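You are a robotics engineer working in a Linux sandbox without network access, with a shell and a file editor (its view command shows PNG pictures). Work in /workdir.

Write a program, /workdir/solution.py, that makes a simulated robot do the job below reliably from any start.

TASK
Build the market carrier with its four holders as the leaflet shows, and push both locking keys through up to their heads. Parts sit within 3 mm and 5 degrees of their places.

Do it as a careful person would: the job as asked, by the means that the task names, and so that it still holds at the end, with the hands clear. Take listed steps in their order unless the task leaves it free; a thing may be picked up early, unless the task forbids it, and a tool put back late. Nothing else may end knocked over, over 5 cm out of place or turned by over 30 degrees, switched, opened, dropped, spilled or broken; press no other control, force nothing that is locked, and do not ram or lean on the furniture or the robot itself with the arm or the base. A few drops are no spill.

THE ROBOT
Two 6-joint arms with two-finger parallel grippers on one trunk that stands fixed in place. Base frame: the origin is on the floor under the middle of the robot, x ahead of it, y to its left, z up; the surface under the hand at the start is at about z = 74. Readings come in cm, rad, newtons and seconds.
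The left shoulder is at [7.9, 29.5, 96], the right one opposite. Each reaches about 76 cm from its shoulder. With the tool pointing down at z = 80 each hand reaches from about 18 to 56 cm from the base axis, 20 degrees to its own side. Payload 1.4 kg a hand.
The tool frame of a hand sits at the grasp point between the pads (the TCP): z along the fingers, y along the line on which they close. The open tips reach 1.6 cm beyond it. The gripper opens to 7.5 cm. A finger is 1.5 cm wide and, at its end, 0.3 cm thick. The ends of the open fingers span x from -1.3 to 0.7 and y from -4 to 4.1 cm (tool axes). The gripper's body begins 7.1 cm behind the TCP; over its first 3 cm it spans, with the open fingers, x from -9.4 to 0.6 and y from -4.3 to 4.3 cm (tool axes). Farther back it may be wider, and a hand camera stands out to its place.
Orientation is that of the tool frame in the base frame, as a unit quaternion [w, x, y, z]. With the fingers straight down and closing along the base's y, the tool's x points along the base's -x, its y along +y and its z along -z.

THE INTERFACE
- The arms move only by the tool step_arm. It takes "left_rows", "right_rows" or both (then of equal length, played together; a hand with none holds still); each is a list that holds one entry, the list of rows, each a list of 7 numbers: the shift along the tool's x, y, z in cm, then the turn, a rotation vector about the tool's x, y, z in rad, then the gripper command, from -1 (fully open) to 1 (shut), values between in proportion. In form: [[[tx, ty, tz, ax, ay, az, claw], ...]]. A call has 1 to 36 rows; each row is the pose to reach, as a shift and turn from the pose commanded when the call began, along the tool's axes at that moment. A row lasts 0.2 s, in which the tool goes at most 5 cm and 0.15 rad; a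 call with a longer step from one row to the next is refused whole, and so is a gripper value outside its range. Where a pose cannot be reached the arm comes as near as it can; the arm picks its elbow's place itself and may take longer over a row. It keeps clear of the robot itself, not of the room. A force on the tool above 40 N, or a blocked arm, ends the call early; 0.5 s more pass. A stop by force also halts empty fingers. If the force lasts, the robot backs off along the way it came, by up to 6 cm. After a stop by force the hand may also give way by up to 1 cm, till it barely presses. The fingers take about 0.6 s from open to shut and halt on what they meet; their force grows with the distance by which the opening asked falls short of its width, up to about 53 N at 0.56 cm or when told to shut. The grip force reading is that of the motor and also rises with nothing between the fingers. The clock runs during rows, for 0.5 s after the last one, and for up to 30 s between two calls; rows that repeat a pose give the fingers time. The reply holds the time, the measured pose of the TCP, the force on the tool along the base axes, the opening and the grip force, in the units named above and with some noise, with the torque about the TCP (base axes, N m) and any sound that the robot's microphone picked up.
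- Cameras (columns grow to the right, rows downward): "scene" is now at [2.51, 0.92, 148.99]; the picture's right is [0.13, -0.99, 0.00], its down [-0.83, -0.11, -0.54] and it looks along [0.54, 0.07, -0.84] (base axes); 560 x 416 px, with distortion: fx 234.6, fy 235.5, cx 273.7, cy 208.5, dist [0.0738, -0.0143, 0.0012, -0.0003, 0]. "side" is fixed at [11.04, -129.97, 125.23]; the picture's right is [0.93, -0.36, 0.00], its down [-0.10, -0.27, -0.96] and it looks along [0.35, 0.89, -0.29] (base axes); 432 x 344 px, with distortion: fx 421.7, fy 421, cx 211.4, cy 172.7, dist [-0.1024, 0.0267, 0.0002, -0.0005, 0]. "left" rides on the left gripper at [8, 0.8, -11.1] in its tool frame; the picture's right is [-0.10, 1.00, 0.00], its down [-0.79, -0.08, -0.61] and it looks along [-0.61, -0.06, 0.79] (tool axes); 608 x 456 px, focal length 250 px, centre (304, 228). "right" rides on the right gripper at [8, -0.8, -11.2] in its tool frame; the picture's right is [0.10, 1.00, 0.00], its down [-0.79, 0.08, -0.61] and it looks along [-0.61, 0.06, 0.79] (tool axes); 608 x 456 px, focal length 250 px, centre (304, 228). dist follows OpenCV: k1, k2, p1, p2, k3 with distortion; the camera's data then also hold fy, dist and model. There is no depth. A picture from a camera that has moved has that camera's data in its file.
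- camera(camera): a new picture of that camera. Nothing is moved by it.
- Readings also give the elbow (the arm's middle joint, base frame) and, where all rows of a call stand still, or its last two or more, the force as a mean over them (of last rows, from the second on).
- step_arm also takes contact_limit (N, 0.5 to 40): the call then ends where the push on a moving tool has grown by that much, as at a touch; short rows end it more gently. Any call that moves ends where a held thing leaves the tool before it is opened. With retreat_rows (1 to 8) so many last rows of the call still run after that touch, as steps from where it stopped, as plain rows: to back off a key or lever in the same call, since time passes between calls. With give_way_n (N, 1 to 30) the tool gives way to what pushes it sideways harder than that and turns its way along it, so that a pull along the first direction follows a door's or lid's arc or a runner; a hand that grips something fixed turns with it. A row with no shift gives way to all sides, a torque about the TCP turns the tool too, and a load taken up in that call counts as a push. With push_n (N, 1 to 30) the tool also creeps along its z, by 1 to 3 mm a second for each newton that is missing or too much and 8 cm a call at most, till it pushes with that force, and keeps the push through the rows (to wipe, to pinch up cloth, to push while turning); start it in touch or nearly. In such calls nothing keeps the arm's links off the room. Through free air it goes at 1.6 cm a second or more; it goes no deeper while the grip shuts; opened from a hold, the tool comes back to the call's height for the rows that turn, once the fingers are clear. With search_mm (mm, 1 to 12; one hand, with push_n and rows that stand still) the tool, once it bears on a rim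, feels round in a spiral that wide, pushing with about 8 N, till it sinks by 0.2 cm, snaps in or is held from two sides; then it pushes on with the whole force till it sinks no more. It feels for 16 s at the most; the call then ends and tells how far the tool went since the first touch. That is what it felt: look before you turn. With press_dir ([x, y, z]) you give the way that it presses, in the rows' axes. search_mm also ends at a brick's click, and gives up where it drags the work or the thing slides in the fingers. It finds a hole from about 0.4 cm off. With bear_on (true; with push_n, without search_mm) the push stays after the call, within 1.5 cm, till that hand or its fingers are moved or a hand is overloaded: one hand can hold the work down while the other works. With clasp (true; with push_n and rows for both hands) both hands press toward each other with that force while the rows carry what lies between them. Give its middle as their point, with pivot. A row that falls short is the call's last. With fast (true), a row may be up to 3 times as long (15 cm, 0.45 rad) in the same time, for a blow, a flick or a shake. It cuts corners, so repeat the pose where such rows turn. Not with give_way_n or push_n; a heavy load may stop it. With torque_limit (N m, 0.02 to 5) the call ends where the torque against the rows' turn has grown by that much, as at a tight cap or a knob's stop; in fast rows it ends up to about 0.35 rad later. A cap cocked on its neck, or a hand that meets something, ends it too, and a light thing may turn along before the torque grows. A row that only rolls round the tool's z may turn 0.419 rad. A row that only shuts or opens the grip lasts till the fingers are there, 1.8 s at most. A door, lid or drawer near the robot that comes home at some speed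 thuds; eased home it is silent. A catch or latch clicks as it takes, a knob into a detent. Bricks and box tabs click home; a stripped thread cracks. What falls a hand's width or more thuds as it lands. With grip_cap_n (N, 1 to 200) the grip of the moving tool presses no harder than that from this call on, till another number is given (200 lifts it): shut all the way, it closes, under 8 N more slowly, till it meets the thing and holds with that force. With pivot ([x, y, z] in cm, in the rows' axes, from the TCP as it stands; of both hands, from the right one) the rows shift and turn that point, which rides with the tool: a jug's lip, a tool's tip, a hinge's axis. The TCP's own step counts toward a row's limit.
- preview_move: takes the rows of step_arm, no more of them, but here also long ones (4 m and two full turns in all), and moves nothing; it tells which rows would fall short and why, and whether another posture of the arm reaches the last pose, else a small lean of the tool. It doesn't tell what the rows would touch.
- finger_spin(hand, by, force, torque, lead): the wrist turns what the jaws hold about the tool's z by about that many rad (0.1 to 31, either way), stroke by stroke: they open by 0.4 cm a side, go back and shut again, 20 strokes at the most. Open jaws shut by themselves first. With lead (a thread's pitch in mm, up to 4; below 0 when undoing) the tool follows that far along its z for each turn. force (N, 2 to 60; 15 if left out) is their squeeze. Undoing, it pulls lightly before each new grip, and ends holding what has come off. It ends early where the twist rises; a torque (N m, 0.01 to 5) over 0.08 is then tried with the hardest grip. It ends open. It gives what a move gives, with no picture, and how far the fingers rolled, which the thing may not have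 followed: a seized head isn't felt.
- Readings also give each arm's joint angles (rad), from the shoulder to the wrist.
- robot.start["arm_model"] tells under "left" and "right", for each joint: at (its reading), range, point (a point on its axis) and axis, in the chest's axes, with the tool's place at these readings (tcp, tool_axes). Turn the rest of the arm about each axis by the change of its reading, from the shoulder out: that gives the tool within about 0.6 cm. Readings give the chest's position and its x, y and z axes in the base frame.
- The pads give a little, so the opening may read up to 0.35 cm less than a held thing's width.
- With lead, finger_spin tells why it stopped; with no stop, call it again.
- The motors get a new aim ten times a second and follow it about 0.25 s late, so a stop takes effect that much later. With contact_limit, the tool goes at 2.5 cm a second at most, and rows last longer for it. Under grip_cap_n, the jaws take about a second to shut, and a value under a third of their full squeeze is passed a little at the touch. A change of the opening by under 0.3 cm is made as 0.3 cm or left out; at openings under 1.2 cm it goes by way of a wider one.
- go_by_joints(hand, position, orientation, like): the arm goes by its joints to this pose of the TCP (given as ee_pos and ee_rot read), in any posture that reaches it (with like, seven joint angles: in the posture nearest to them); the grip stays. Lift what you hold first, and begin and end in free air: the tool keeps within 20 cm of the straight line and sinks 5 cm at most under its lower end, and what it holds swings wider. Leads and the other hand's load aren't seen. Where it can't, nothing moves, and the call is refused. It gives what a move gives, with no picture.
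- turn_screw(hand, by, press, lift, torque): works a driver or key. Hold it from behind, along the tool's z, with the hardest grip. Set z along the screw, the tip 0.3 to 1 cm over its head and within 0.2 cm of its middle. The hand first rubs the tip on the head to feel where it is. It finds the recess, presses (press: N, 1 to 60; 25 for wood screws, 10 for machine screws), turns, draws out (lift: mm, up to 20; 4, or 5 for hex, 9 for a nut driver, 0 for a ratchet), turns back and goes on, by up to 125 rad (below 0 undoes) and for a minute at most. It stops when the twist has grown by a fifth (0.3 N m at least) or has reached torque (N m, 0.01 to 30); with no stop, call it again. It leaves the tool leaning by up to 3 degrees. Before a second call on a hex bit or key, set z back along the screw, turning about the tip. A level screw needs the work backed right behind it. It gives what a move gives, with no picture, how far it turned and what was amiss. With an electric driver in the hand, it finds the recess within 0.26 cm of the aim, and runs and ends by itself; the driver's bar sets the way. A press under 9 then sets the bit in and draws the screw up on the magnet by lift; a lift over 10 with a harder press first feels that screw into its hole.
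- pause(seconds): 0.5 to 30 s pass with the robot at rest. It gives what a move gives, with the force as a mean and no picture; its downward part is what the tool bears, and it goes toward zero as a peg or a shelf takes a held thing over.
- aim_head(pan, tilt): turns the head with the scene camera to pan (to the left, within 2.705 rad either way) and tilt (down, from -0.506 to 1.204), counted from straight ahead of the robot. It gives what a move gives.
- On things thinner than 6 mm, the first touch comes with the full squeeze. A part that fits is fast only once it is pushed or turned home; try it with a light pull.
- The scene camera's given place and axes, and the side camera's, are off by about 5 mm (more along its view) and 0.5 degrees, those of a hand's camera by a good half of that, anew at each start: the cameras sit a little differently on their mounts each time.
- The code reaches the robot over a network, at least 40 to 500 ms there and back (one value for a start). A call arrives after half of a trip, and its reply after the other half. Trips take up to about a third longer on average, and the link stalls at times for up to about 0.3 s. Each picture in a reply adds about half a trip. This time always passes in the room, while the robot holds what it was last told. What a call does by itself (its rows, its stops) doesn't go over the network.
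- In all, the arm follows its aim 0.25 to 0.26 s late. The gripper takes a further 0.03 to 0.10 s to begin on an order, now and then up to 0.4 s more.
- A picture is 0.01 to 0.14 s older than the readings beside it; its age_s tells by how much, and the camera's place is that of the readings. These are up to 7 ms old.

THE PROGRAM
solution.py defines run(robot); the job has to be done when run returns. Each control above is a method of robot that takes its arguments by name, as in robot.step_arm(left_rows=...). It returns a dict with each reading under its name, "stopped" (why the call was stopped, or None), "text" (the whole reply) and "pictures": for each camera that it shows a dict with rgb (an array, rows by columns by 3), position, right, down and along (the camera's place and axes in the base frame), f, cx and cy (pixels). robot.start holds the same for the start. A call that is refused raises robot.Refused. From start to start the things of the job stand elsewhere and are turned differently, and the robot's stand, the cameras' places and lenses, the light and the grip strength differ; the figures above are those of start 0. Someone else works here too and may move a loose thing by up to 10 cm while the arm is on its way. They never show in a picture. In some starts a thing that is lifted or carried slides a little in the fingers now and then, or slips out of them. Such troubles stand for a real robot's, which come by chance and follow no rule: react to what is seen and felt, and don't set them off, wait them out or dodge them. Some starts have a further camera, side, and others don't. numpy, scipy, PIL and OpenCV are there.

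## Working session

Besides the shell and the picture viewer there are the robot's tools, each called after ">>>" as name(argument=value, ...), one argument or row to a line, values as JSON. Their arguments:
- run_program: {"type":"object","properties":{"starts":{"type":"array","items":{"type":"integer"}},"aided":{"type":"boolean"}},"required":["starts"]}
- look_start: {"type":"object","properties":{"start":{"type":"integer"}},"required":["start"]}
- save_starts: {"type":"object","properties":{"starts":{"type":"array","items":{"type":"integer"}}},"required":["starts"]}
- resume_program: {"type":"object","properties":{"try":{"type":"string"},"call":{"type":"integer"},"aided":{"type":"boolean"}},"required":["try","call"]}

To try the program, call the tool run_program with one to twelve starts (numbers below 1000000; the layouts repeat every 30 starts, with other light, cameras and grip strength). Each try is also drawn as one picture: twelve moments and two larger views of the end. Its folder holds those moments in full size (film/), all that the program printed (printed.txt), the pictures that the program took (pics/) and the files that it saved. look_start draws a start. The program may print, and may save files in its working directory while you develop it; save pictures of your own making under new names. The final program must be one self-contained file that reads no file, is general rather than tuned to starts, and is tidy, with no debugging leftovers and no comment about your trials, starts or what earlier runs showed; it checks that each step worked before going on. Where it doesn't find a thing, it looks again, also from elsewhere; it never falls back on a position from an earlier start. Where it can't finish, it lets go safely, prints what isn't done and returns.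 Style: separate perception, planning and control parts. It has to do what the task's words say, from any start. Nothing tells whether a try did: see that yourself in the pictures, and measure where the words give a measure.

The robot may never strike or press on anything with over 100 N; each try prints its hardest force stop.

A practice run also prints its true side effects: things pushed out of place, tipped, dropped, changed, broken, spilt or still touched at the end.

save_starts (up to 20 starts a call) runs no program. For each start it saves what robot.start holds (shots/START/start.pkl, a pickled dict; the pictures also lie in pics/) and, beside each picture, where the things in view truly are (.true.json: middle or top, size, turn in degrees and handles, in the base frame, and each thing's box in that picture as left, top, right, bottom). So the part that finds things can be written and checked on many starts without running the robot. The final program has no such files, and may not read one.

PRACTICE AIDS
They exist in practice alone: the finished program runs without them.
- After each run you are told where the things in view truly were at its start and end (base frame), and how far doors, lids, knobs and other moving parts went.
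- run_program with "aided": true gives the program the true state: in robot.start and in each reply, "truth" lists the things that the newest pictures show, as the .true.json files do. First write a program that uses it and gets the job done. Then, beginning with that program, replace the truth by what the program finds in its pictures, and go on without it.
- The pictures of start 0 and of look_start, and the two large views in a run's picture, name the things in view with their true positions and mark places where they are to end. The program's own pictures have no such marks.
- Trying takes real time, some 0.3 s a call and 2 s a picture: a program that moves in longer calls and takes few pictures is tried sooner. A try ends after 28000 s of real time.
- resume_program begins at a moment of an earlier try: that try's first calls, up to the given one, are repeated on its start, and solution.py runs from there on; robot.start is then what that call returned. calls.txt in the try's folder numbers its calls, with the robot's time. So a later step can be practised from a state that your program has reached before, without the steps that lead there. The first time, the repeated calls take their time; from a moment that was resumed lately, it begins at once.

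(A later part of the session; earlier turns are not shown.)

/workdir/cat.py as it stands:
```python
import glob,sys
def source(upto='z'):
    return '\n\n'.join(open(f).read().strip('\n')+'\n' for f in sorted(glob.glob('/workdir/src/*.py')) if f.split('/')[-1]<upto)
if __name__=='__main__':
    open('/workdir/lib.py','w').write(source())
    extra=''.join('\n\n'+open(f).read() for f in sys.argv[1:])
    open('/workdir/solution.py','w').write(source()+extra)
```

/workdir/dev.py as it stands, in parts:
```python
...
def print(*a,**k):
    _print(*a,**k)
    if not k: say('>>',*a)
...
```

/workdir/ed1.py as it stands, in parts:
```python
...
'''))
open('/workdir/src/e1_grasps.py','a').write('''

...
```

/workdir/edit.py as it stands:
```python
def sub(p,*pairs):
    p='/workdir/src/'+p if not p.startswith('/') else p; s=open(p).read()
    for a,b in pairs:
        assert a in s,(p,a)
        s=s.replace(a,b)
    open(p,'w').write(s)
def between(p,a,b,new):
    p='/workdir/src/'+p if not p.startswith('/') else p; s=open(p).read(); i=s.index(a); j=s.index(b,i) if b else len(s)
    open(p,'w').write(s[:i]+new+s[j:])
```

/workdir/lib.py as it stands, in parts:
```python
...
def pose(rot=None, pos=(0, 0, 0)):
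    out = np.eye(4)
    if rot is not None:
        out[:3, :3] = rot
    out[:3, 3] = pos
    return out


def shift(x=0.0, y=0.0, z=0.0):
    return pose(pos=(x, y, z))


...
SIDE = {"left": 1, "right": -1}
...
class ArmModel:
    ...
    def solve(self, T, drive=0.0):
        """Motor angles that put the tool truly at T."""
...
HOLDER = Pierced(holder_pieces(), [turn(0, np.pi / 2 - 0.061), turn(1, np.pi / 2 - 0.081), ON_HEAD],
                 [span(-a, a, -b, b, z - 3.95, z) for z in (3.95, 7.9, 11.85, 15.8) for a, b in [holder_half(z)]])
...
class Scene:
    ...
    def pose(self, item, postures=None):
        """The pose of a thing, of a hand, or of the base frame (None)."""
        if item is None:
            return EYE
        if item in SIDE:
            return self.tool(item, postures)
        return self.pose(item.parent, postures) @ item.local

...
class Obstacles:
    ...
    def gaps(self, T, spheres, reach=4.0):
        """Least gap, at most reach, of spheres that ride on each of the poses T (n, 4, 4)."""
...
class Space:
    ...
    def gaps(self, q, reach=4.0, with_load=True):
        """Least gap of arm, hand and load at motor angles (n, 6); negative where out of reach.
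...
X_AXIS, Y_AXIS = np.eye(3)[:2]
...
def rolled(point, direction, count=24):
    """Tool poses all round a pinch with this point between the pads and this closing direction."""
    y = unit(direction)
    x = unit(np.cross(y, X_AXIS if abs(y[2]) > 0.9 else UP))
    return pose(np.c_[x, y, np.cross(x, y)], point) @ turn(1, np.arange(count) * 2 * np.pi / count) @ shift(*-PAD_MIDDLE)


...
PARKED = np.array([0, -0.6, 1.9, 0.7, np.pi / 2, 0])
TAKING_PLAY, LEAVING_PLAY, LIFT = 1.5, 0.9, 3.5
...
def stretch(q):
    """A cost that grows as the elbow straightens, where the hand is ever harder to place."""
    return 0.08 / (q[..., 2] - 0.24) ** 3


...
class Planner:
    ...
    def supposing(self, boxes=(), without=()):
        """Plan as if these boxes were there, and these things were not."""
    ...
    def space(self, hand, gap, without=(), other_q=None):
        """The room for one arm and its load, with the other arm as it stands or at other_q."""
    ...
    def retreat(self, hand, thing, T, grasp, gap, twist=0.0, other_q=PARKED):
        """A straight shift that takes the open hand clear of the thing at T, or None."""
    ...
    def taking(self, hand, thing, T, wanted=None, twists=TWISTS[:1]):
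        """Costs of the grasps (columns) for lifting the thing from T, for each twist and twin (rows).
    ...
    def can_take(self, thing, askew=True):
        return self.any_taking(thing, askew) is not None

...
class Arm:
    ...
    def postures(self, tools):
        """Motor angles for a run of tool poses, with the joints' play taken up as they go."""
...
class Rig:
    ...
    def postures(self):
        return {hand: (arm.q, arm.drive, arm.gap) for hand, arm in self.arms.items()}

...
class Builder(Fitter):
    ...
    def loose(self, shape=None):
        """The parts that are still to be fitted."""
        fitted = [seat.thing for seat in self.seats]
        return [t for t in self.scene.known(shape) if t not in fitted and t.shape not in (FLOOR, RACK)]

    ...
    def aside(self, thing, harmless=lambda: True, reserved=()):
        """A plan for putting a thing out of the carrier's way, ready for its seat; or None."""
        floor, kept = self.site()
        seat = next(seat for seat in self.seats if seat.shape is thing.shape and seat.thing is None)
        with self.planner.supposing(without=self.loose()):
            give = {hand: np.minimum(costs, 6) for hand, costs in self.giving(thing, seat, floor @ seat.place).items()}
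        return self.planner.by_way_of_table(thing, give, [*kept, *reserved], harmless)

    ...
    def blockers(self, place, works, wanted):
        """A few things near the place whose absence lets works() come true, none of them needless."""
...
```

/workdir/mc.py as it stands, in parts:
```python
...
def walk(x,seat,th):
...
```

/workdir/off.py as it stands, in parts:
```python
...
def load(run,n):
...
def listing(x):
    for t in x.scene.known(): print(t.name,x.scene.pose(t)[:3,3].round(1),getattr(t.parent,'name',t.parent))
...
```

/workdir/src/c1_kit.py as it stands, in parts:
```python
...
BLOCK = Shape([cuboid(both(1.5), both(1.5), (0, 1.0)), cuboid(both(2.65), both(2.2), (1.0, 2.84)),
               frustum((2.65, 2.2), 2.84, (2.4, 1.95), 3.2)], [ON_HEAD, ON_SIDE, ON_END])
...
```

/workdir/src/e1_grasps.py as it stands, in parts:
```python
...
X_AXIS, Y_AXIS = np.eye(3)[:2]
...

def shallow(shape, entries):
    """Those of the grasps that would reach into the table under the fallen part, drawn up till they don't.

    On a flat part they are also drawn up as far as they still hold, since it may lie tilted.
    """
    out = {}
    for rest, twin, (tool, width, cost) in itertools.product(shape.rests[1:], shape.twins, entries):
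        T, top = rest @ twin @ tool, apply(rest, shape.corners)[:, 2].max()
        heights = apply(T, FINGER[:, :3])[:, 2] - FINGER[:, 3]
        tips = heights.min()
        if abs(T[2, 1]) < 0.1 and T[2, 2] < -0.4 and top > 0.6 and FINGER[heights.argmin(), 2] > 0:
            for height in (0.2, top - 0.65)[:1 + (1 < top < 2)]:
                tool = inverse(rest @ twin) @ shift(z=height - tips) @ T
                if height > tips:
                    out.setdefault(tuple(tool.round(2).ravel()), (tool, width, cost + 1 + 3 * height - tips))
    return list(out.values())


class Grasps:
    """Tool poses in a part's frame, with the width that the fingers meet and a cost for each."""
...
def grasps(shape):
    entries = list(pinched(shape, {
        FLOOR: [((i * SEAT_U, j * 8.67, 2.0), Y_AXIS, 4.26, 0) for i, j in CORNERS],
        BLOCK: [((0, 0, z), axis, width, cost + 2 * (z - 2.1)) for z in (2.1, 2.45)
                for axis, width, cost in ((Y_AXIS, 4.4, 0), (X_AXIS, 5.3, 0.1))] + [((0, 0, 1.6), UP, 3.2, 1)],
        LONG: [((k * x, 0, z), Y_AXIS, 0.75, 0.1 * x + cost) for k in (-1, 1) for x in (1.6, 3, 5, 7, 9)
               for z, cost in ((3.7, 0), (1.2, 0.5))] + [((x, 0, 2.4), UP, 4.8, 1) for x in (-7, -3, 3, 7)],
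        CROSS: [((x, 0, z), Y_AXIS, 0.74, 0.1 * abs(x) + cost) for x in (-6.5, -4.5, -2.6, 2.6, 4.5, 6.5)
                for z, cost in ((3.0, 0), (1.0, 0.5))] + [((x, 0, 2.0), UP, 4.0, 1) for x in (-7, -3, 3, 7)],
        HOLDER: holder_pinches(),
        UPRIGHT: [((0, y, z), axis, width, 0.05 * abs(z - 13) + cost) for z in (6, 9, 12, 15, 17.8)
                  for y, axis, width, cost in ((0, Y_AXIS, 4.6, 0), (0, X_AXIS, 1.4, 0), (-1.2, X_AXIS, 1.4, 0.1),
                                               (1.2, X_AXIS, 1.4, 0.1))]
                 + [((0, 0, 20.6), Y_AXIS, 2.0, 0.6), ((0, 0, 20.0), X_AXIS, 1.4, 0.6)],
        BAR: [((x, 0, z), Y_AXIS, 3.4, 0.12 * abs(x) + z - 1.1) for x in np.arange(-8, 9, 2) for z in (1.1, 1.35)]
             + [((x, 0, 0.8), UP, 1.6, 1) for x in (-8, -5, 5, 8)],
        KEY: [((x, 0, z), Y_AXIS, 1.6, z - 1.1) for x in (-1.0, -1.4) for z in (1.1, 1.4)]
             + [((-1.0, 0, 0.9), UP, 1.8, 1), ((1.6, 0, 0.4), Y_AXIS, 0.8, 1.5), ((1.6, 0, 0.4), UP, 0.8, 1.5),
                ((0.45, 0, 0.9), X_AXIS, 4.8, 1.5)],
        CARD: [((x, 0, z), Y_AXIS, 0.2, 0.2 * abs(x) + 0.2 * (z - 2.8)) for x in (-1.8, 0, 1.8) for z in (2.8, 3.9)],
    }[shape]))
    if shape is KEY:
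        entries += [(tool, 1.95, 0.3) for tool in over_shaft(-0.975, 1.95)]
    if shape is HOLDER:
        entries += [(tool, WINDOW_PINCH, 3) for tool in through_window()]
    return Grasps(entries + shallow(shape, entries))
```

```bash
cd /workdir && cat > q30.py <<'E'
from off import *
f=sorted(glob.glob('runs/041_start108/s*.pkl'))[-1]
x=load('041_start108',int(f[-8:-4]))
b=x.loose(BLOCK)[0]; T=x.scene.pose(b); m=x.scene.arms['left']
sp=x.planner.space('left',5.9,[b],PARKED)
with x.planner.supposing(without=x.loose()): sp0=x.planner.space('left',5.9,[b],PARKED)
for off in (0,-1.2,-1.7):
 for z in (2.45,2.7):
  tools=T@rolled((off,0,z),Y_AXIS,144)
  for t in tools:
    p=np.degrees(np.arcsin(-t[2,2]))
    if t[0,2]>0 and 36<p<48:
        q=m.solve(t); print(off,z,'pitch %.1f'%p,'q3 %.2f'%q[2],'lift q3 %.2f'%m.solve(shift(z=LIFT)@t)[2],'gap',sp.gaps(q,1.5,False),sp0.gaps(q,1.5,False),'stretch %.1f'%stretch(q))
E
python3 q30.py; grep -n "BLOCK = " -A8 src/c1_kit.py
```

```text
0 2.45 pitch 37.4 q3 0.61 lift q3 0.60 gap [-0.74] [0.27] stretch 1.5
0 2.45 pitch 39.9 q3 0.36 lift q3 0.32 gap [-1.] [-1.] stretch 48.0
0 2.45 pitch 42.4 q3 nan lift q3 nan gap [-1.] [-1.] stretch nan
0 2.45 pitch 44.9 q3 nan lift q3 nan gap [-1.] [-1.] stretch nan
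0 2.45 pitch 47.4 q3 nan lift q3 nan gap [-1.] [-1.] stretch nan
0 2.7 pitch 37.4 q3 0.61 lift q3 0.60 gap [-0.7] [0.52] stretch 1.5
0 2.7 pitch 39.9 q3 0.36 lift q3 0.31 gap [-1.] [-1.] stretch 47.5
0 2.7 pitch 42.4 q3 nan lift q3 nan gap [-1.] [-1.] stretch nan
0 2.7 pitch 44.9 q3 nan lift q3 nan gap [-1.] [-1.] stretch nan
0 2.7 pitch 47.4 q3 nan lift q3 nan gap [-1.] [-1.] stretch nan
-1.2 2.45 pitch 37.4 q3 0.81 lift q3 0.80 gap [-0.97] [0.26] stretch 0.4
-1.2 2.45 pitch 39.9 q3 0.69 lift q3 0.67 gap [-0.75] [0.96] stretch 0.9
-1.2 2.45 pitch 42.4 q3 0.49 lift q3 0.43 gap [-0.49] [1.3] stretch 5.0
-1.2 2.45 pitch 44.9 q3 0.15 lift q3 nan gap [-1.] [-1.] stretch -98.2
-1.2 2.45 pitch 47.4 q3 nan lift q3 nan gap [-1.] [-1.] stretch nan
-1.2 2.7 pitch 37.4 q3 0.81 lift q3 0.80 gap [-0.92] [0.51] stretch 0.4
-1.2 2.7 pitch 39.9 q3 0.69 lift q3 0.66 gap [-0.67] [1.21] stretch 0.9
-1.2 2.7 pitch 42.4 q3 0.49 lift q3 0.42 gap [-0.48] [1.5] stretch 5.0
-1.2 2.7 pitch 44.9 q3 0.15 lift q3 nan gap [-1.] [-1.] stretch -97.7
-1.2 2.7 pitch 47.4 q3 nan lift q3 nan gap [-1.] [-1.] stretch nan
-1.7 2.45 pitch 37.4 q3 0.87 lift q3 0.87 gap [-1.07] [0.26] stretch 0.3
-1.7 2.45 pitch 39.9 q3 0.77 lift q3 0.75 gap [-0.84] [0.96] stretch 0.6
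-1.7 2.45 pitch 42.4 q3 0.62 lift q3 0.58 gap [-0.58] [1.3] stretch 1.5
-1.7 2.45 pitch 44.9 q3 0.34 lift q3 0.23 gap [-1.] [-1.] stretch 88.9
-1.7 2.45 pitch 47.4 q3 nan lift q3 nan gap [-1.] [-1.] stretch nan
-1.7 2.7 pitch 37.4 q3 0.87 lift q3 0.87 gap [-1.02] [0.51] stretch 0.3
-1.7 2.7 pitch 39.9 q3 0.77 lift q3 0.75 gap [-0.77] [1.21] stretch 0.6
-1.7 2.7 pitch 42.4 q3 0.62 lift q3 0.58 gap [-0.58] [1.5] stretch 1.5
-1.7 2.7 pitch 44.9 q3 0.33 lift q3 0.21 gap [-1.] [-1.] stretch 94.9
-1.7 2.7 pitch 47.4 q3 nan lift q3 nan gap [-1.] [-1.] stretch nan
148:BLOCK = Shape([cuboid(both(1.5), both(1.5), (0, 1.0)), cuboid(both(2.65), both(2.2), (1.0, 2.84)),
149-               frustum((2.65, 2.2), 2.84, (2.4, 1.95), 3.2)], [ON_HEAD, ON_SIDE, ON_END])
150-LONG = Shape(carved((both(10.6), both(0.375), (0, 4.8)), [(both(0.45), both(1), (2.8, 6))]), [ON_SIDE, ON_HEAD])
151-CROSS = Shape(carved((both(10.7), both(0.37), (0, 4.0)),
152-                     [(both(0.45, k * GROOVE_V), both(1), (-1, 2.0)) for k in (-1, 0, 1)]), [ON_SIDE, ON_HEAD])
153-HOLDER = Pierced(holder_pieces(), [turn(0, np.pi / 2 - 0.061), turn(1, np.pi / 2 - 0.081), ON_HEAD],
154-                 [span(-a, a, -b, b, z - 3.95, z) for z in (3.95, 7.9, 11.85, 15.8) for a, b in [holder_half(z)]])
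155-UPRIGHT = Shape(upright_pieces(), [ON_END, ON_SIDE],
156-                [span(-0.7, 0.7, -2.3, 2.3, 0, 19.0), span(-0.7, 0.7, -1.0, 1.0, 19.0, 22.7)])
```

```bash
cd /workdir && python3 - <<'E'
from edit import sub, between
sub('src/e1_grasps.py','''def shallow(shape, entries):''','''def end_on(point, direction):
    """Tool poses that pinch a standing block near one end, as flat as the table allows; they reach the farthest."""
    tools = np.vstack([rolled(point, way * direction, 36) for way in (-1, 1)])
    return tools[(np.abs(tools[:, 2, 2] + 0.64) < 0.02) & (tools[:, 2, 0] > 0) & (tools[:, :2, 2] @ point[:2] < 0)]


def shallow(shape, entries):''')
sub('src/e1_grasps.py','''    return Grasps(entries + shallow(shape, entries))''','''    entries += shallow(shape, entries)
    if shape is BLOCK:
        entries += [(tool, width, 3) for k in (-1, 1) for x, y, axis, width in ((1.5, 0, Y_AXIS, 4.4), (0, 1.1, X_AXIS, 5.3))
                    for tool in end_on((k * x, k * y, 2.45), axis)]
    return Grasps(entries)''')
E
cat > q31.py <<'E'
import sys; sys.argv=['',1]
from mc import *
print(len(grasps(BLOCK).costs), grasps(BLOCK).poses[-8:,:3,2])
f=sorted(glob.glob('runs/041_start108/s*.pkl'))[-1]
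x=load('041_start108',int(f[-8:-4]))
for h in SIDE: x.arms[h].q=PARKED
x.scene.postures=x.rig.postures()
b=x.loose(BLOCK)[0]; t0=time.time()
print(walk(x,None,b),time.time()-t0); listing(x)
E
python3 lint.py; python3 q31.py
```

```text
undefined set() set() unused set() long lines 0
268 [[ 0.    0.87  0.5 ]
 [ 0.    0.71  0.71]
 [ 0.    0.5   0.87]
 [ 0.    0.26  0.97]
 [ 0.   -0.    1.  ]
 [ 0.   -0.    1.  ]
 [ 0.   -0.    1.  ]
 [ 0.   -0.    1.  ]]
(False, ['!no way to ta', '!no way to ta', '!no way to ta']) 3.3513715267181396
carrier floor [48.3 -2.7 74. ] None
rack [ 51.7 -37.4  74. ] None
cross divider [ 51.5 -36.6  75.2] rack
long divider [ 52.4 -33.2  75. ] rack
long divider [ 53.1 -29.1  75. ] rack
long divider [ 53.7 -25.   75. ] rack
stall card [ 38.2 -28.8  75.4] rack
holder [53. 18. 74.] None
holder [65.4 21.6 74. ] None
holder [64.4 45.3 74. ] None
holder [36.7 21.2 74. ] None
upright [ 70.2 -24.2  74. ] None
upright [ 31.8 -15.3  74. ] None
handle bar [ 44.9 -49.7  74. ] None
seat block [42.9 -7.9 74.8] carrier floor
seat block [52.9 -8.7 74.8] carrier floor
seat block [53.8  2.5 74.8] carrier floor
seat block [75.4 32.7 74. ] None
locking key [33.4 47.7 74. ] None
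locking key [33.9 31.3 74. ] NoneTraceback (most recent call last):
  File "<stdin>", line 2, in <module>
  File "/workdir/edit.py", line 2, in sub
    p='/workdir/src/'+p if not p.startswith('/') else p; s=open(p).read()
                                                           ~~~~^^^
FileNotFoundError: [Errno 2] No such file or directory: '/workdir/src/src/e1_grasps.py'
```

```bash
cd /workdir && python3 - <<'E'
from edit import sub, between
sub('e1_grasps.py','''def shallow(shape, entries):''','''def end_on(point, direction):
    """Tool poses that pinch a standing block near one end, as flat as the table allows; they reach the farthest."""
    tools = np.vstack([rolled(point, way * direction, 36) for way in (-1, 1)])
    return tools[(np.abs(tools[:, 2, 2] + 0.64) < 0.02) & (tools[:, 2, 0] > 0) & (tools[:, :2, 2] @ point[:2] < 0)]


def shallow(shape, entries):''')
sub('e1_grasps.py','''    return Grasps(entries + shallow(shape, entries))''','''    entries += shallow(shape, entries)
    if shape is BLOCK:
        entries += [(tool, width, 3) for k in (-1, 1) for x, y, axis, width in ((1.5, 0, Y_AXIS, 4.4), (0, 1.1, X_AXIS, 5.3))
                    for tool in end_on((k * x, k * y, 2.45), axis)]
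    return Grasps(entries)''')
E
sed -i 's/; listing(x)$//' q31.py; python3 lint.py; python3 q31.py
```

```text
undefined set() set() unused set() long lines 0
268 [[ 0.    0.87  0.5 ]
 [ 0.    0.71  0.71]
 [ 0.    0.5   0.87]
 [ 0.    0.26  0.97]
 [ 0.   -0.    1.  ]
 [ 0.   -0.    1.  ]
 [ 0.   -0.    1.  ]
 [ 0.   -0.    1.  ]]
(False, ['!no way to ta', '!no way to ta', '!no way to ta']) 3.29974102973938Traceback (most recent call last):
  File "<stdin>", line 2, in <module>
  File "/workdir/edit.py", line 3, in sub
    for a,b in pairs:
        ^^^
ValueError: too many values to unpack (expected 2)
```

```bash
cd /workdir && cat edit.py; python3 - <<'E'
from edit import sub, between
sub('e1_grasps.py',('''def shallow(shape, entries):''','''def end_on(point, direction):
    """Tool poses that pinch a standing block near one end, as flat as the table allows; they reach the farthest."""
    tools = np.vstack([rolled(point, way * direction, 36) for way in (-1, 1)])
    return tools[(np.abs(tools[:, 2, 2] + 0.64) < 0.02) & (tools[:, 2, 0] > 0) & (tools[:, :2, 2] @ point[:2] < 0)]


def shallow(shape, entries):'''),('''    return Grasps(entries + shallow(shape, entries))''','''    entries += shallow(shape, entries)
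    if shape is BLOCK:
        entries += [(tool, width, 3) for k in (-1, 1) for x, y, axis, width in ((1.5, 0, Y_AXIS, 4.4), (0, 1.1, X_AXIS, 5.3))
                    for tool in end_on((k * x, k * y, 2.45), axis)]
    return Grasps(entries)'''))
E
python3 lint.py; python3 q31.py
```

```text
def sub(p,*pairs):
    p='/workdir/src/'+p if not p.startswith('/') else p; s=open(p).read()
    for a,b in pairs:
        assert a in s,(p,a)
        s=s.replace(a,b)
    open(p,'w').write(s)
def between(p,a,b,new):
    p='/workdir/src/'+p if not p.startswith('/') else p; s=open(p).read(); i=s.index(a); j=s.index(b,i) if b else len(s)
    open(p,'w').write(s[:i]+new+s[j:])
undefined set() set() unused set() long lines 0
272 [[ 0.   -0.    1.  ]
 [ 0.   -0.    1.  ]
 [ 0.   -0.    1.  ]
 [ 0.   -0.    1.  ]
 [ 0.77  0.   -0.64]
 [ 0.    0.77 -0.64]
 [-0.77  0.   -0.64]
 [ 0.   -0.77 -0.64]]
(False, ['!no way to ta', '!no way to ta', '!no way to ta']) 3.401973247528076
```

```bash
cd /workdir && cat > q32.py <<'E'
from off import *
f=sorted(glob.glob('runs/041_start108/s*.pkl'))[-1]
x=load('041_start108',int(f[-8:-4])); P=x.planner
b=x.loose(BLOCK)[0]; T=x.scene.pose(b)
with P.supposing(without=x.loose()):
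    c=P.taking('left',b,T); print(np.argwhere(c<np.inf),c[c<np.inf]); print(P.can_take(b))
    for r,i in np.argwhere(c<np.inf): print(P.retreat('left',b,T@BLOCK.twins[r],grasps(BLOCK).poses[i],5.9))
bl=x.blockers(T[:3,3],lambda:P.can_take(b),[b]); print([(t.name,t.local[:3,3]) for t in bl])
for t in bl: print(P.can_take(t), x.aside(t) is not None)
for t in x.loose(HOLDER): print(t.local[:3,3],P.can_take(t), x.aside(t) is not None)
E
python3 q32.py
```

```text
[] []
False
[]
[53.02 18.04 73.99] True True
[65.43 21.63 73.98] True True
[64.41 45.29 74.01] True True
[36.73 21.18 74.01] True True
```

```bash
cd /workdir && cat > q32.py <<'E'
from off import *
f=sorted(glob.glob('runs/041_start108/s*.pkl'))[-1]
x=load('041_start108',int(f[-8:-4])); P=x.planner
b=x.loose(BLOCK)[0]; T=x.scene.pose(b); m=x.scene.arms['left']
t=T@grasps(BLOCK).poses[-4:]; print(t[0]); q=m.solve(t); print(q)
print(rolled((-1.5,0,2.45),Y_AXIS,36)[:,2,:3][8:16])
E
python3 q32.py
```

```text
[[ 0.62  0.23  0.75 73.47]
 [ 0.15 -0.97  0.18 32.25]
 [ 0.77  0.   -0.64 77.14]
 [ 0.    0.    0.    1.  ]]
[[ 0.03  1.23  1.25 -0.19  1.77 -2.97]
 [ 0.19   nan   nan   nan  2.34 -0.96]
 [-0.08   nan   nan   nan  1.45  0.1 ]
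 [-0.29   nan   nan   nan  0.7   1.49]]
[[-0.98  0.    0.17]
 [-1.    0.    0.  ]
 [-0.98  0.   -0.17]
 [-0.94  0.   -0.34]
 [-0.87  0.   -0.5 ]
 [-0.77  0.   -0.64]
 [-0.64  0.   -0.77]
 [-0.5   0.   -0.87]]
```

```bash
cd /workdir && python3 - <<'E'
from edit import sub
sub('e1_grasps.py',('(tools[:, 2, 0] > 0) & (tools[:, :2, 2] @','(tools[:, 2, 0] < 0) & (tools[:, :2, 2] @'))
E
python3 q31.py | tail -1
```

```text
(True, ['set-derl3^1', 'setl5^1', 'inl2']) 3.6367621421813965
```

```bash
cd /workdir && python3 lint.py && python3 cat.py dev.py
```

```text
undefined set() set() unused set() long lines 0
```

>>> run_program(
  starts=[108,78,1008,1038,1068,1098],
  aided=true,
)

```text
start 108: the program ran to its end; ended at 1612 s after 1006 calls; force stops 0; side effects: none; picture: runs/042_start108/film.png
truly, at the start (base frame, cm): carrier floor middle [57.6, -2.9, 74.9], turned -92.0 degrees; long divider middle [53.9, -24.4, 77.4], turned -9.0 degrees; long divider middle [53.3, -28.6, 77.4], turned -9.0 degrees; long divider middle [52.6, -32.7, 77.4], turned -9.0 degrees; cross divider middle [52.0, -36.9, 77.0], turned -9.0 degrees; carrier upright middle [32.0, -14.9, 85.3], turned -24.0 degrees; locking key middle [33.5, -3.8, 74.9], turned -24.0 degrees; carrier upright middle [70.3, -23.6, 85.3], turned 126.0 degrees; locking key middle [34.4, 31.7, 74.9], turned 31.0 degrees; handle bar middle [40.8, 3.0, 74.8], turned -87.0 degrees; stall card middle [38.3, -28.4, 77.9], turned -99.0 degrees; seat block middle [47.1, 30.0, 75.6], turned -152.0 degrees; market holder middle [47.9, 40.4, 81.9], turned -68.0 degrees; seat block middle [34.9, 39.0, 75.6], turned -173.0 degrees; market holder middle [53.1, 18.3, 81.9], turned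 4.0 degrees; seat block middle [75.2, 33.0, 75.6], turned -166.0 degrees
truly, at the end (base frame, cm): carrier floor middle [48.4, -2.3, 74.9], turned -95.0 degrees; long divider middle [57.8, -3.0, 77.4], turned 85.0 degrees; long divider middle [39.0, -1.5, 77.4], turned 85.0 degrees; long divider middle [48.4, -2.3, 77.4], turned 86.0 degrees; cross divider middle [48.4, -2.3, 77.8], turned -5.0 degrees; carrier upright middle [49.3, 9.4, 85.8], turned -95.0 degrees; locking key middle [47.5, -13.8, 96.1], turned -95.0 degrees; carrier upright middle [47.4, -14.1, 85.8], turned 85.0 degrees; locking key middle [49.3, 9.1, 96.2], turned 85.0 degrees; handle bar middle [48.4, -2.3, 94.4], turned -94.0 degrees; stall card middle [48.4, -2.3, 96.7], turned -94.0 degrees; seat block middle [43.0, -7.5, 76.4], turned 85.0 degrees; market holder middle [42.8, -7.3, 83.7], turned 176.0 degrees; seat block middle [53.8, 2.9, 76.4], turned 85.0 degrees; market holder middle [53.7, 3.0, 83.7], turned -5.0 degrees; seat block middle [43.8, 3.7, 76.4], turned 85.0 degrees
calls 1006 t 1611.8

start 78: the simulator could not run this start; take another

start 1008: the program ran to its end; ended at 1953 s after 1064 calls; force stops 0; side effects: none; picture: runs/042_start1008/film.png
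truly, at the start (base frame, cm): carrier floor middle [57.6, -2.9, 74.9], turned -92.0 degrees; long divider middle [53.9, -24.4, 77.4], turned -9.0 degrees; long divider middle [53.3, -28.6, 77.4], turned -9.0 degrees; long divider middle [52.6, -32.7, 77.4], turned -9.0 degrees; cross divider middle [52.0, -36.9, 77.0], turned -9.0 degrees; carrier upright middle [32.0, -14.9, 85.3], turned -24.0 degrees; locking key middle [33.5, -3.8, 74.9], turned -24.0 degrees; carrier upright middle [70.3, -23.6, 85.3], turned 126.0 degrees; locking key middle [34.4, 31.7, 74.9], turned 31.0 degrees; handle bar middle [40.8, 3.0, 74.8], turned -87.0 degrees; stall card middle [38.3, -28.4, 77.9], turned -99.0 degrees; seat block middle [47.1, 30.0, 75.6], turned -152.0 degrees; market holder middle [47.9, 40.4, 81.9], turned -68.0 degrees; seat block middle [34.9, 39.0, 75.6], turned -173.0 degrees; market holder middle [53.1, 18.3, 81.9], turned 4.0 degrees; seat block middle [75.2, 33.0, 75.6], turned -166.0 degrees
truly, at the end (base frame, cm): carrier floor middle [48.1, -2.3, 74.9], turned -95.0 degrees; long divider middle [57.5, -3.0, 77.4], turned 85.0 degrees; long divider middle [48.1, -2.3, 77.4], turned 85.0 degrees; long divider middle [38.7, -1.5, 77.4], turned 85.0 degrees; cross divider middle [48.1, -2.3, 77.8], turned -5.0 degrees; carrier upright middle [49.0, 9.5, 85.8], turned -95.0 degrees; locking key middle [47.2, -13.7, 96.1], turned -94.0 degrees; carrier upright middle [47.1, -14.0, 85.8], turned 85.0 degrees; locking key middle [49.0, 9.2, 96.2], turned 85.0 degrees; handle bar middle [48.1, -2.2, 94.4], turned -95.0 degrees; stall card middle [48.0, -2.2, 96.7], turned -94.0 degrees; seat block middle [42.7, -7.4, 76.4], turned 86.0 degrees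; market holder middle [42.6, -7.3, 83.7], turned 176.0 degrees; seat block middle [53.5, 2.9, 76.4], turned 85.0 degrees; market holder middle [53.3, 2.8, 83.7], turned -5.0 degrees; seat block middle [43.6, 3.7, 76.4], turned 85.0 degrees
Mishap: a thing was not where it had been
calls 1064 t 1952.6

start 1038: the simulator could not run this start; take another

start 1068: the program ran to its end; ended at 1626 s after 985 calls; force stops 0; side effects: none; picture: runs/042_start1068/film.png
truly, at the start (base frame, cm): carrier floor middle [57.6, -2.9, 74.9], turned -92.0 degrees; long divider middle [53.9, -24.4, 77.4], turned -9.0 degrees; long divider middle [53.3, -28.6, 77.4], turned -9.0 degrees; long divider middle [52.6, -32.7, 77.4], turned -9.0 degrees; cross divider middle [52.0, -36.9, 77.0], turned -9.0 degrees; carrier upright middle [32.0, -14.9, 85.3], turned -24.0 degrees; locking key middle [33.5, -3.8, 74.9], turned -24.0 degrees; carrier upright middle [70.3, -23.6, 85.3], turned 126.0 degrees; locking key middle [34.4, 31.7, 74.9], turned 31.0 degrees; handle bar middle [40.8, 3.0, 74.8], turned -87.0 degrees; stall card middle [38.3, -28.4, 77.9], turned -99.0 degrees; seat block middle [47.1, 30.0, 75.6], turned -152.0 degrees; market holder middle [47.9, 40.4, 81.9], turned -68.0 degrees; seat block middle [34.9, 39.0, 75.6], turned -173.0 degrees; market holder middle [53.1, 18.3, 81.9], turned 4.0 degrees; seat block middle [75.2, 33.0, 75.6], turned -166.0 degrees
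truly, at the end (base frame, cm): carrier floor middle [48.9, -2.1, 74.9], turned -94.0 degrees; long divider middle [58.3, -2.8, 77.4], turned 86.0 degrees; long divider middle [48.9, -2.1, 77.4], turned 86.0 degrees; long divider middle [39.5, -1.4, 77.4], turned 86.0 degrees; cross divider middle [48.9, -2.1, 77.8], turned -4.0 degrees; carrier upright middle [49.7, 9.7, 85.8], turned -94.0 degrees; locking key middle [49.7, 9.4, 96.1], turned 86.0 degrees; carrier upright middle [48.0, -13.9, 85.8], turned 86.0 degrees; locking key middle [48.0, -13.6, 96.2], turned -94.0 degrees; handle bar middle [48.9, -2.1, 94.4], turned -94.0 degrees; stall card middle [48.8, -2.1, 96.7], turned -94.0 degrees; seat block middle [43.5, -7.3, 76.4], turned 86.0 degrees; market holder middle [43.4, -7.2, 83.7], turned 176.0 degrees; seat block middle [54.3, 3.1, 76.4], turned 85.0 degrees; market holder middle [54.2, 3.2, 83.7], turned -4.0 degrees; seat block middle [44.3, 3.8, 76.4], turned 86.0 degrees
Mishap: the stall card jams in the rack
calls 985 t 1626.2

start 1098: the simulator could not run this start; take another
```

```bash
cd /workdir && python3 lint.py && python3 cat.py && cp -r src bak/src_043 && cp solution.py bak/solution_043.py
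```

```text
undefined set() set() unused set() long lines 0
```

>>> run_program(
  starts=[57,87,1017,1047,1077,1107],
)

```text
start 57: the program ran to its end; ended at 1606 s after 972 calls; force stops 0; side effects: none; picture: runs/043_start57/film.png
truly, at the start (base frame, cm): carrier floor middle [55.5, 3.8, 74.9], turned -87.0 degrees; long divider middle [54.8, -14.3, 77.4], turned 0.0 degrees; long divider middle [54.8, -18.5, 77.4], turned 0.0 degrees; long divider middle [54.8, -22.7, 77.4], turned 0.0 degrees; cross divider middle [54.8, -26.9, 77.0], turned 0.0 degrees; carrier upright middle [33.9, -16.2, 85.3], turned 39.0 degrees; locking key middle [35.5, 3.3, 74.9], turned -71.0 degrees; carrier upright middle [61.8, -38.2, 85.3], turned 158.0 degrees; locking key middle [34.0, -7.8, 74.9], turned -100.0 degrees; handle bar middle [40.6, 6.5, 74.8], turned -90.0 degrees; stall card middle [40.0, -20.6, 77.9], turned -90.0 degrees; seat block middle [35.3, 42.8, 75.6], turned -160.0 degrees; market holder middle [46.5, 41.5, 81.9], turned -10.0 degrees; seat block middle [55.7, 54.2, 75.6], turned -75.0 degrees; market holder middle [50.9, 25.6, 81.9], turned -96.0 degrees; seat block middle [39.4, 52.3, 75.6], turned 13.0 degrees
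truly, at the end (base frame, cm): carrier floor middle [45.9, 3.9, 74.9], turned -88.0 degrees; long divider middle [46.0, 4.0, 77.4], turned 92.0 degrees; long divider middle [36.6, 3.5, 77.4], turned 92.0 degrees; long divider middle [55.3, 4.2, 77.4], turned -88.0 degrees; cross divider middle [45.9, 3.9, 77.8], turned 2.0 degrees; carrier upright middle [45.5, 15.7, 85.8], turned 92.0 degrees; locking key middle [45.5, 15.4, 96.2], turned 92.0 degrees; carrier upright middle [46.4, -7.8, 85.8], turned -88.0 degrees; locking key middle [46.4, -7.5, 96.1], turned -88.0 degrees; handle bar middle [45.9, 4.0, 94.4], turned -88.0 degrees; stall card middle [45.9, 4.0, 96.7], turned -87.0 degrees; seat block middle [41.1, -1.8, 76.4], turned 92.0 degrees; market holder middle [51.0, -1.3, 83.7], turned 2.0 degrees; seat block middle [40.7, 9.4, 76.4], turned -88.0 degrees; market holder middle [50.6, 9.6, 83.7], turned -178.0 degrees; seat block middle [51.1, -1.4, 76.4], turned -88.0 degrees
Mishap: the right arm was stopped

start 87: the program ran to its end; ended at 1469 s after 902 calls; force stops 0; side effects: none; picture: runs/043_start87/film.png
truly, at the start (base frame, cm): carrier floor middle [55.5, 3.8, 74.9], turned -87.0 degrees; long divider middle [54.8, -14.3, 77.4], turned 0.0 degrees; long divider middle [54.8, -18.5, 77.4], turned 0.0 degrees; long divider middle [54.8, -22.7, 77.4], turned 0.0 degrees; cross divider middle [54.8, -26.9, 77.0], turned 0.0 degrees; carrier upright middle [33.9, -16.2, 85.3], turned 39.0 degrees; locking key middle [35.5, 3.3, 74.9], turned -71.0 degrees; carrier upright middle [61.8, -38.2, 85.3], turned 158.0 degrees; locking key middle [34.0, -7.8, 74.9], turned -100.0 degrees; handle bar middle [40.6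, 6.5, 74.8], turned -90.0 degrees; stall card middle [40.0, -20.6, 77.9], turned -90.0 degrees; seat block middle [35.3, 42.8, 75.6], turned -160.0 degrees; market holder middle [46.5, 41.5, 81.9], turned -10.0 degrees; seat block middle [55.7, 54.2, 75.6], turned -75.0 degrees; market holder middle [50.9, 25.6, 81.9], turned -96.0 degrees; seat block middle [39.4, 52.3, 75.6], turned 13.0 degrees
truly, at the end (base frame, cm): carrier floor middle [45.7, 4.0, 74.9], turned -87.0 degrees; long divider middle [45.7, 4.0, 77.4], turned 93.0 degrees; long divider middle [36.3, 3.6, 77.4], turned 93.0 degrees; long divider middle [55.1, 4.5, 77.4], turned -87.0 degrees; cross divider middle [45.6, 4.0, 77.8], turned 3.0 degrees; carrier upright middle [45.1, 15.8, 85.8], turned 93.0 degrees; locking key middle [46.2, -7.5, 96.1], turned -87.0 degrees; carrier upright middle [46.2, -7.8, 85.8], turned -87.0 degrees; locking key middle [45.1, 15.5, 96.1], turned 93.0 degrees; handle bar middle [45.7, 4.1, 94.4], turned -87.0 degrees; stall card middle [45.7, 4.1, 96.7], turned -87.0 degrees; seat block middle [40.9, -1.8, 76.4], turned 93.0 degrees; market holder middle [50.8, -1.2, 83.7], turned 2.0 degrees; seat block middle [40.4, 9.3, 76.4], turned -87.0 degrees; market holder middle [50.2, 9.9, 83.7], turned -177.0 degrees; seat block middle [50.9, -1.3, 76.4], turned -88.0 degrees

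start 1017: the simulator could not run this start; take another

start 1047: the simulator could not run this start; take another

start 1077: the program ran to its end; ended at 1760 s after 1034 calls; force stops 0; side effects: none; picture: runs/043_start1077/film.png
truly, at the start (base frame, cm): carrier floor middle [55.5, 3.8, 74.9], turned -87.0 degrees; long divider middle [54.8, -14.3, 77.4], turned 0.0 degrees; long divider middle [54.8, -18.5, 77.4], turned 0.0 degrees; long divider middle [54.8, -22.7, 77.4], turned 0.0 degrees; cross divider middle [54.8, -26.9, 77.0], turned 0.0 degrees; carrier upright middle [33.9, -16.2, 85.3], turned 39.0 degrees; locking key middle [35.5, 3.3, 74.9], turned -71.0 degrees; carrier upright middle [61.8, -38.2, 85.3], turned 158.0 degrees; locking key middle [34.0, -7.8, 74.9], turned -100.0 degrees; handle bar middle [40.6, 6.5, 74.8], turned -90.0 degrees; stall card middle [40.0, -20.6, 77.9], turned -90.0 degrees; seat block middle [35.3, 42.8, 75.6], turned -160.0 degrees; market holder middle [46.5, 41.5, 81.9], turned -10.0 degrees; seat block middle [55.7, 54.2, 75.6], turned -75.0 degrees; market holder middle [50.9, 25.6, 81.9], turned -96.0 degrees; seat block middle [39.4, 52.3, 75.6], turned 13.0 degrees
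truly, at the end (base frame, cm): carrier floor middle [45.2, 3.9, 74.9], turned -88.0 degrees; long divider middle [45.2, 3.8, 77.4], turned 92.0 degrees; long divider middle [35.8, 3.6, 77.4], turned 92.0 degrees; long divider middle [54.6, 4.2, 77.4], turned -88.0 degrees; cross divider middle [45.2, 3.9, 77.8], turned 2.0 degrees; carrier upright middle [44.9, 15.7, 85.8], turned 92.0 degrees; locking key middle [44.9, 15.4, 96.1], turned 92.0 degrees; carrier upright middle [45.5, -7.9, 85.8], turned -88.0 degrees; locking key middle [45.5, -7.6, 96.2], turned -88.0 degrees; handle bar middle [45.2, 3.9, 94.4], turned -88.0 degrees; stall card middle [45.2, 4.0, 96.7], turned -88.0 degrees; seat block middle [40.4, -1.8, 76.4], turned 92.0 degrees; market holder middle [50.2, -1.4, 83.7], turned 1.0 degrees; seat block middle [40.1, 9.3, 76.4], turned -89.0 degrees; market holder middle [49.9, 9.5, 83.7], turned -178.0 degrees; seat block middle [50.3, -1.6, 76.4], turned -89.0 degrees
Mishap: a thing was not where it had been
Mishap: the stall card jams in the rack

start 1107: the simulator could not run this start; take another
```

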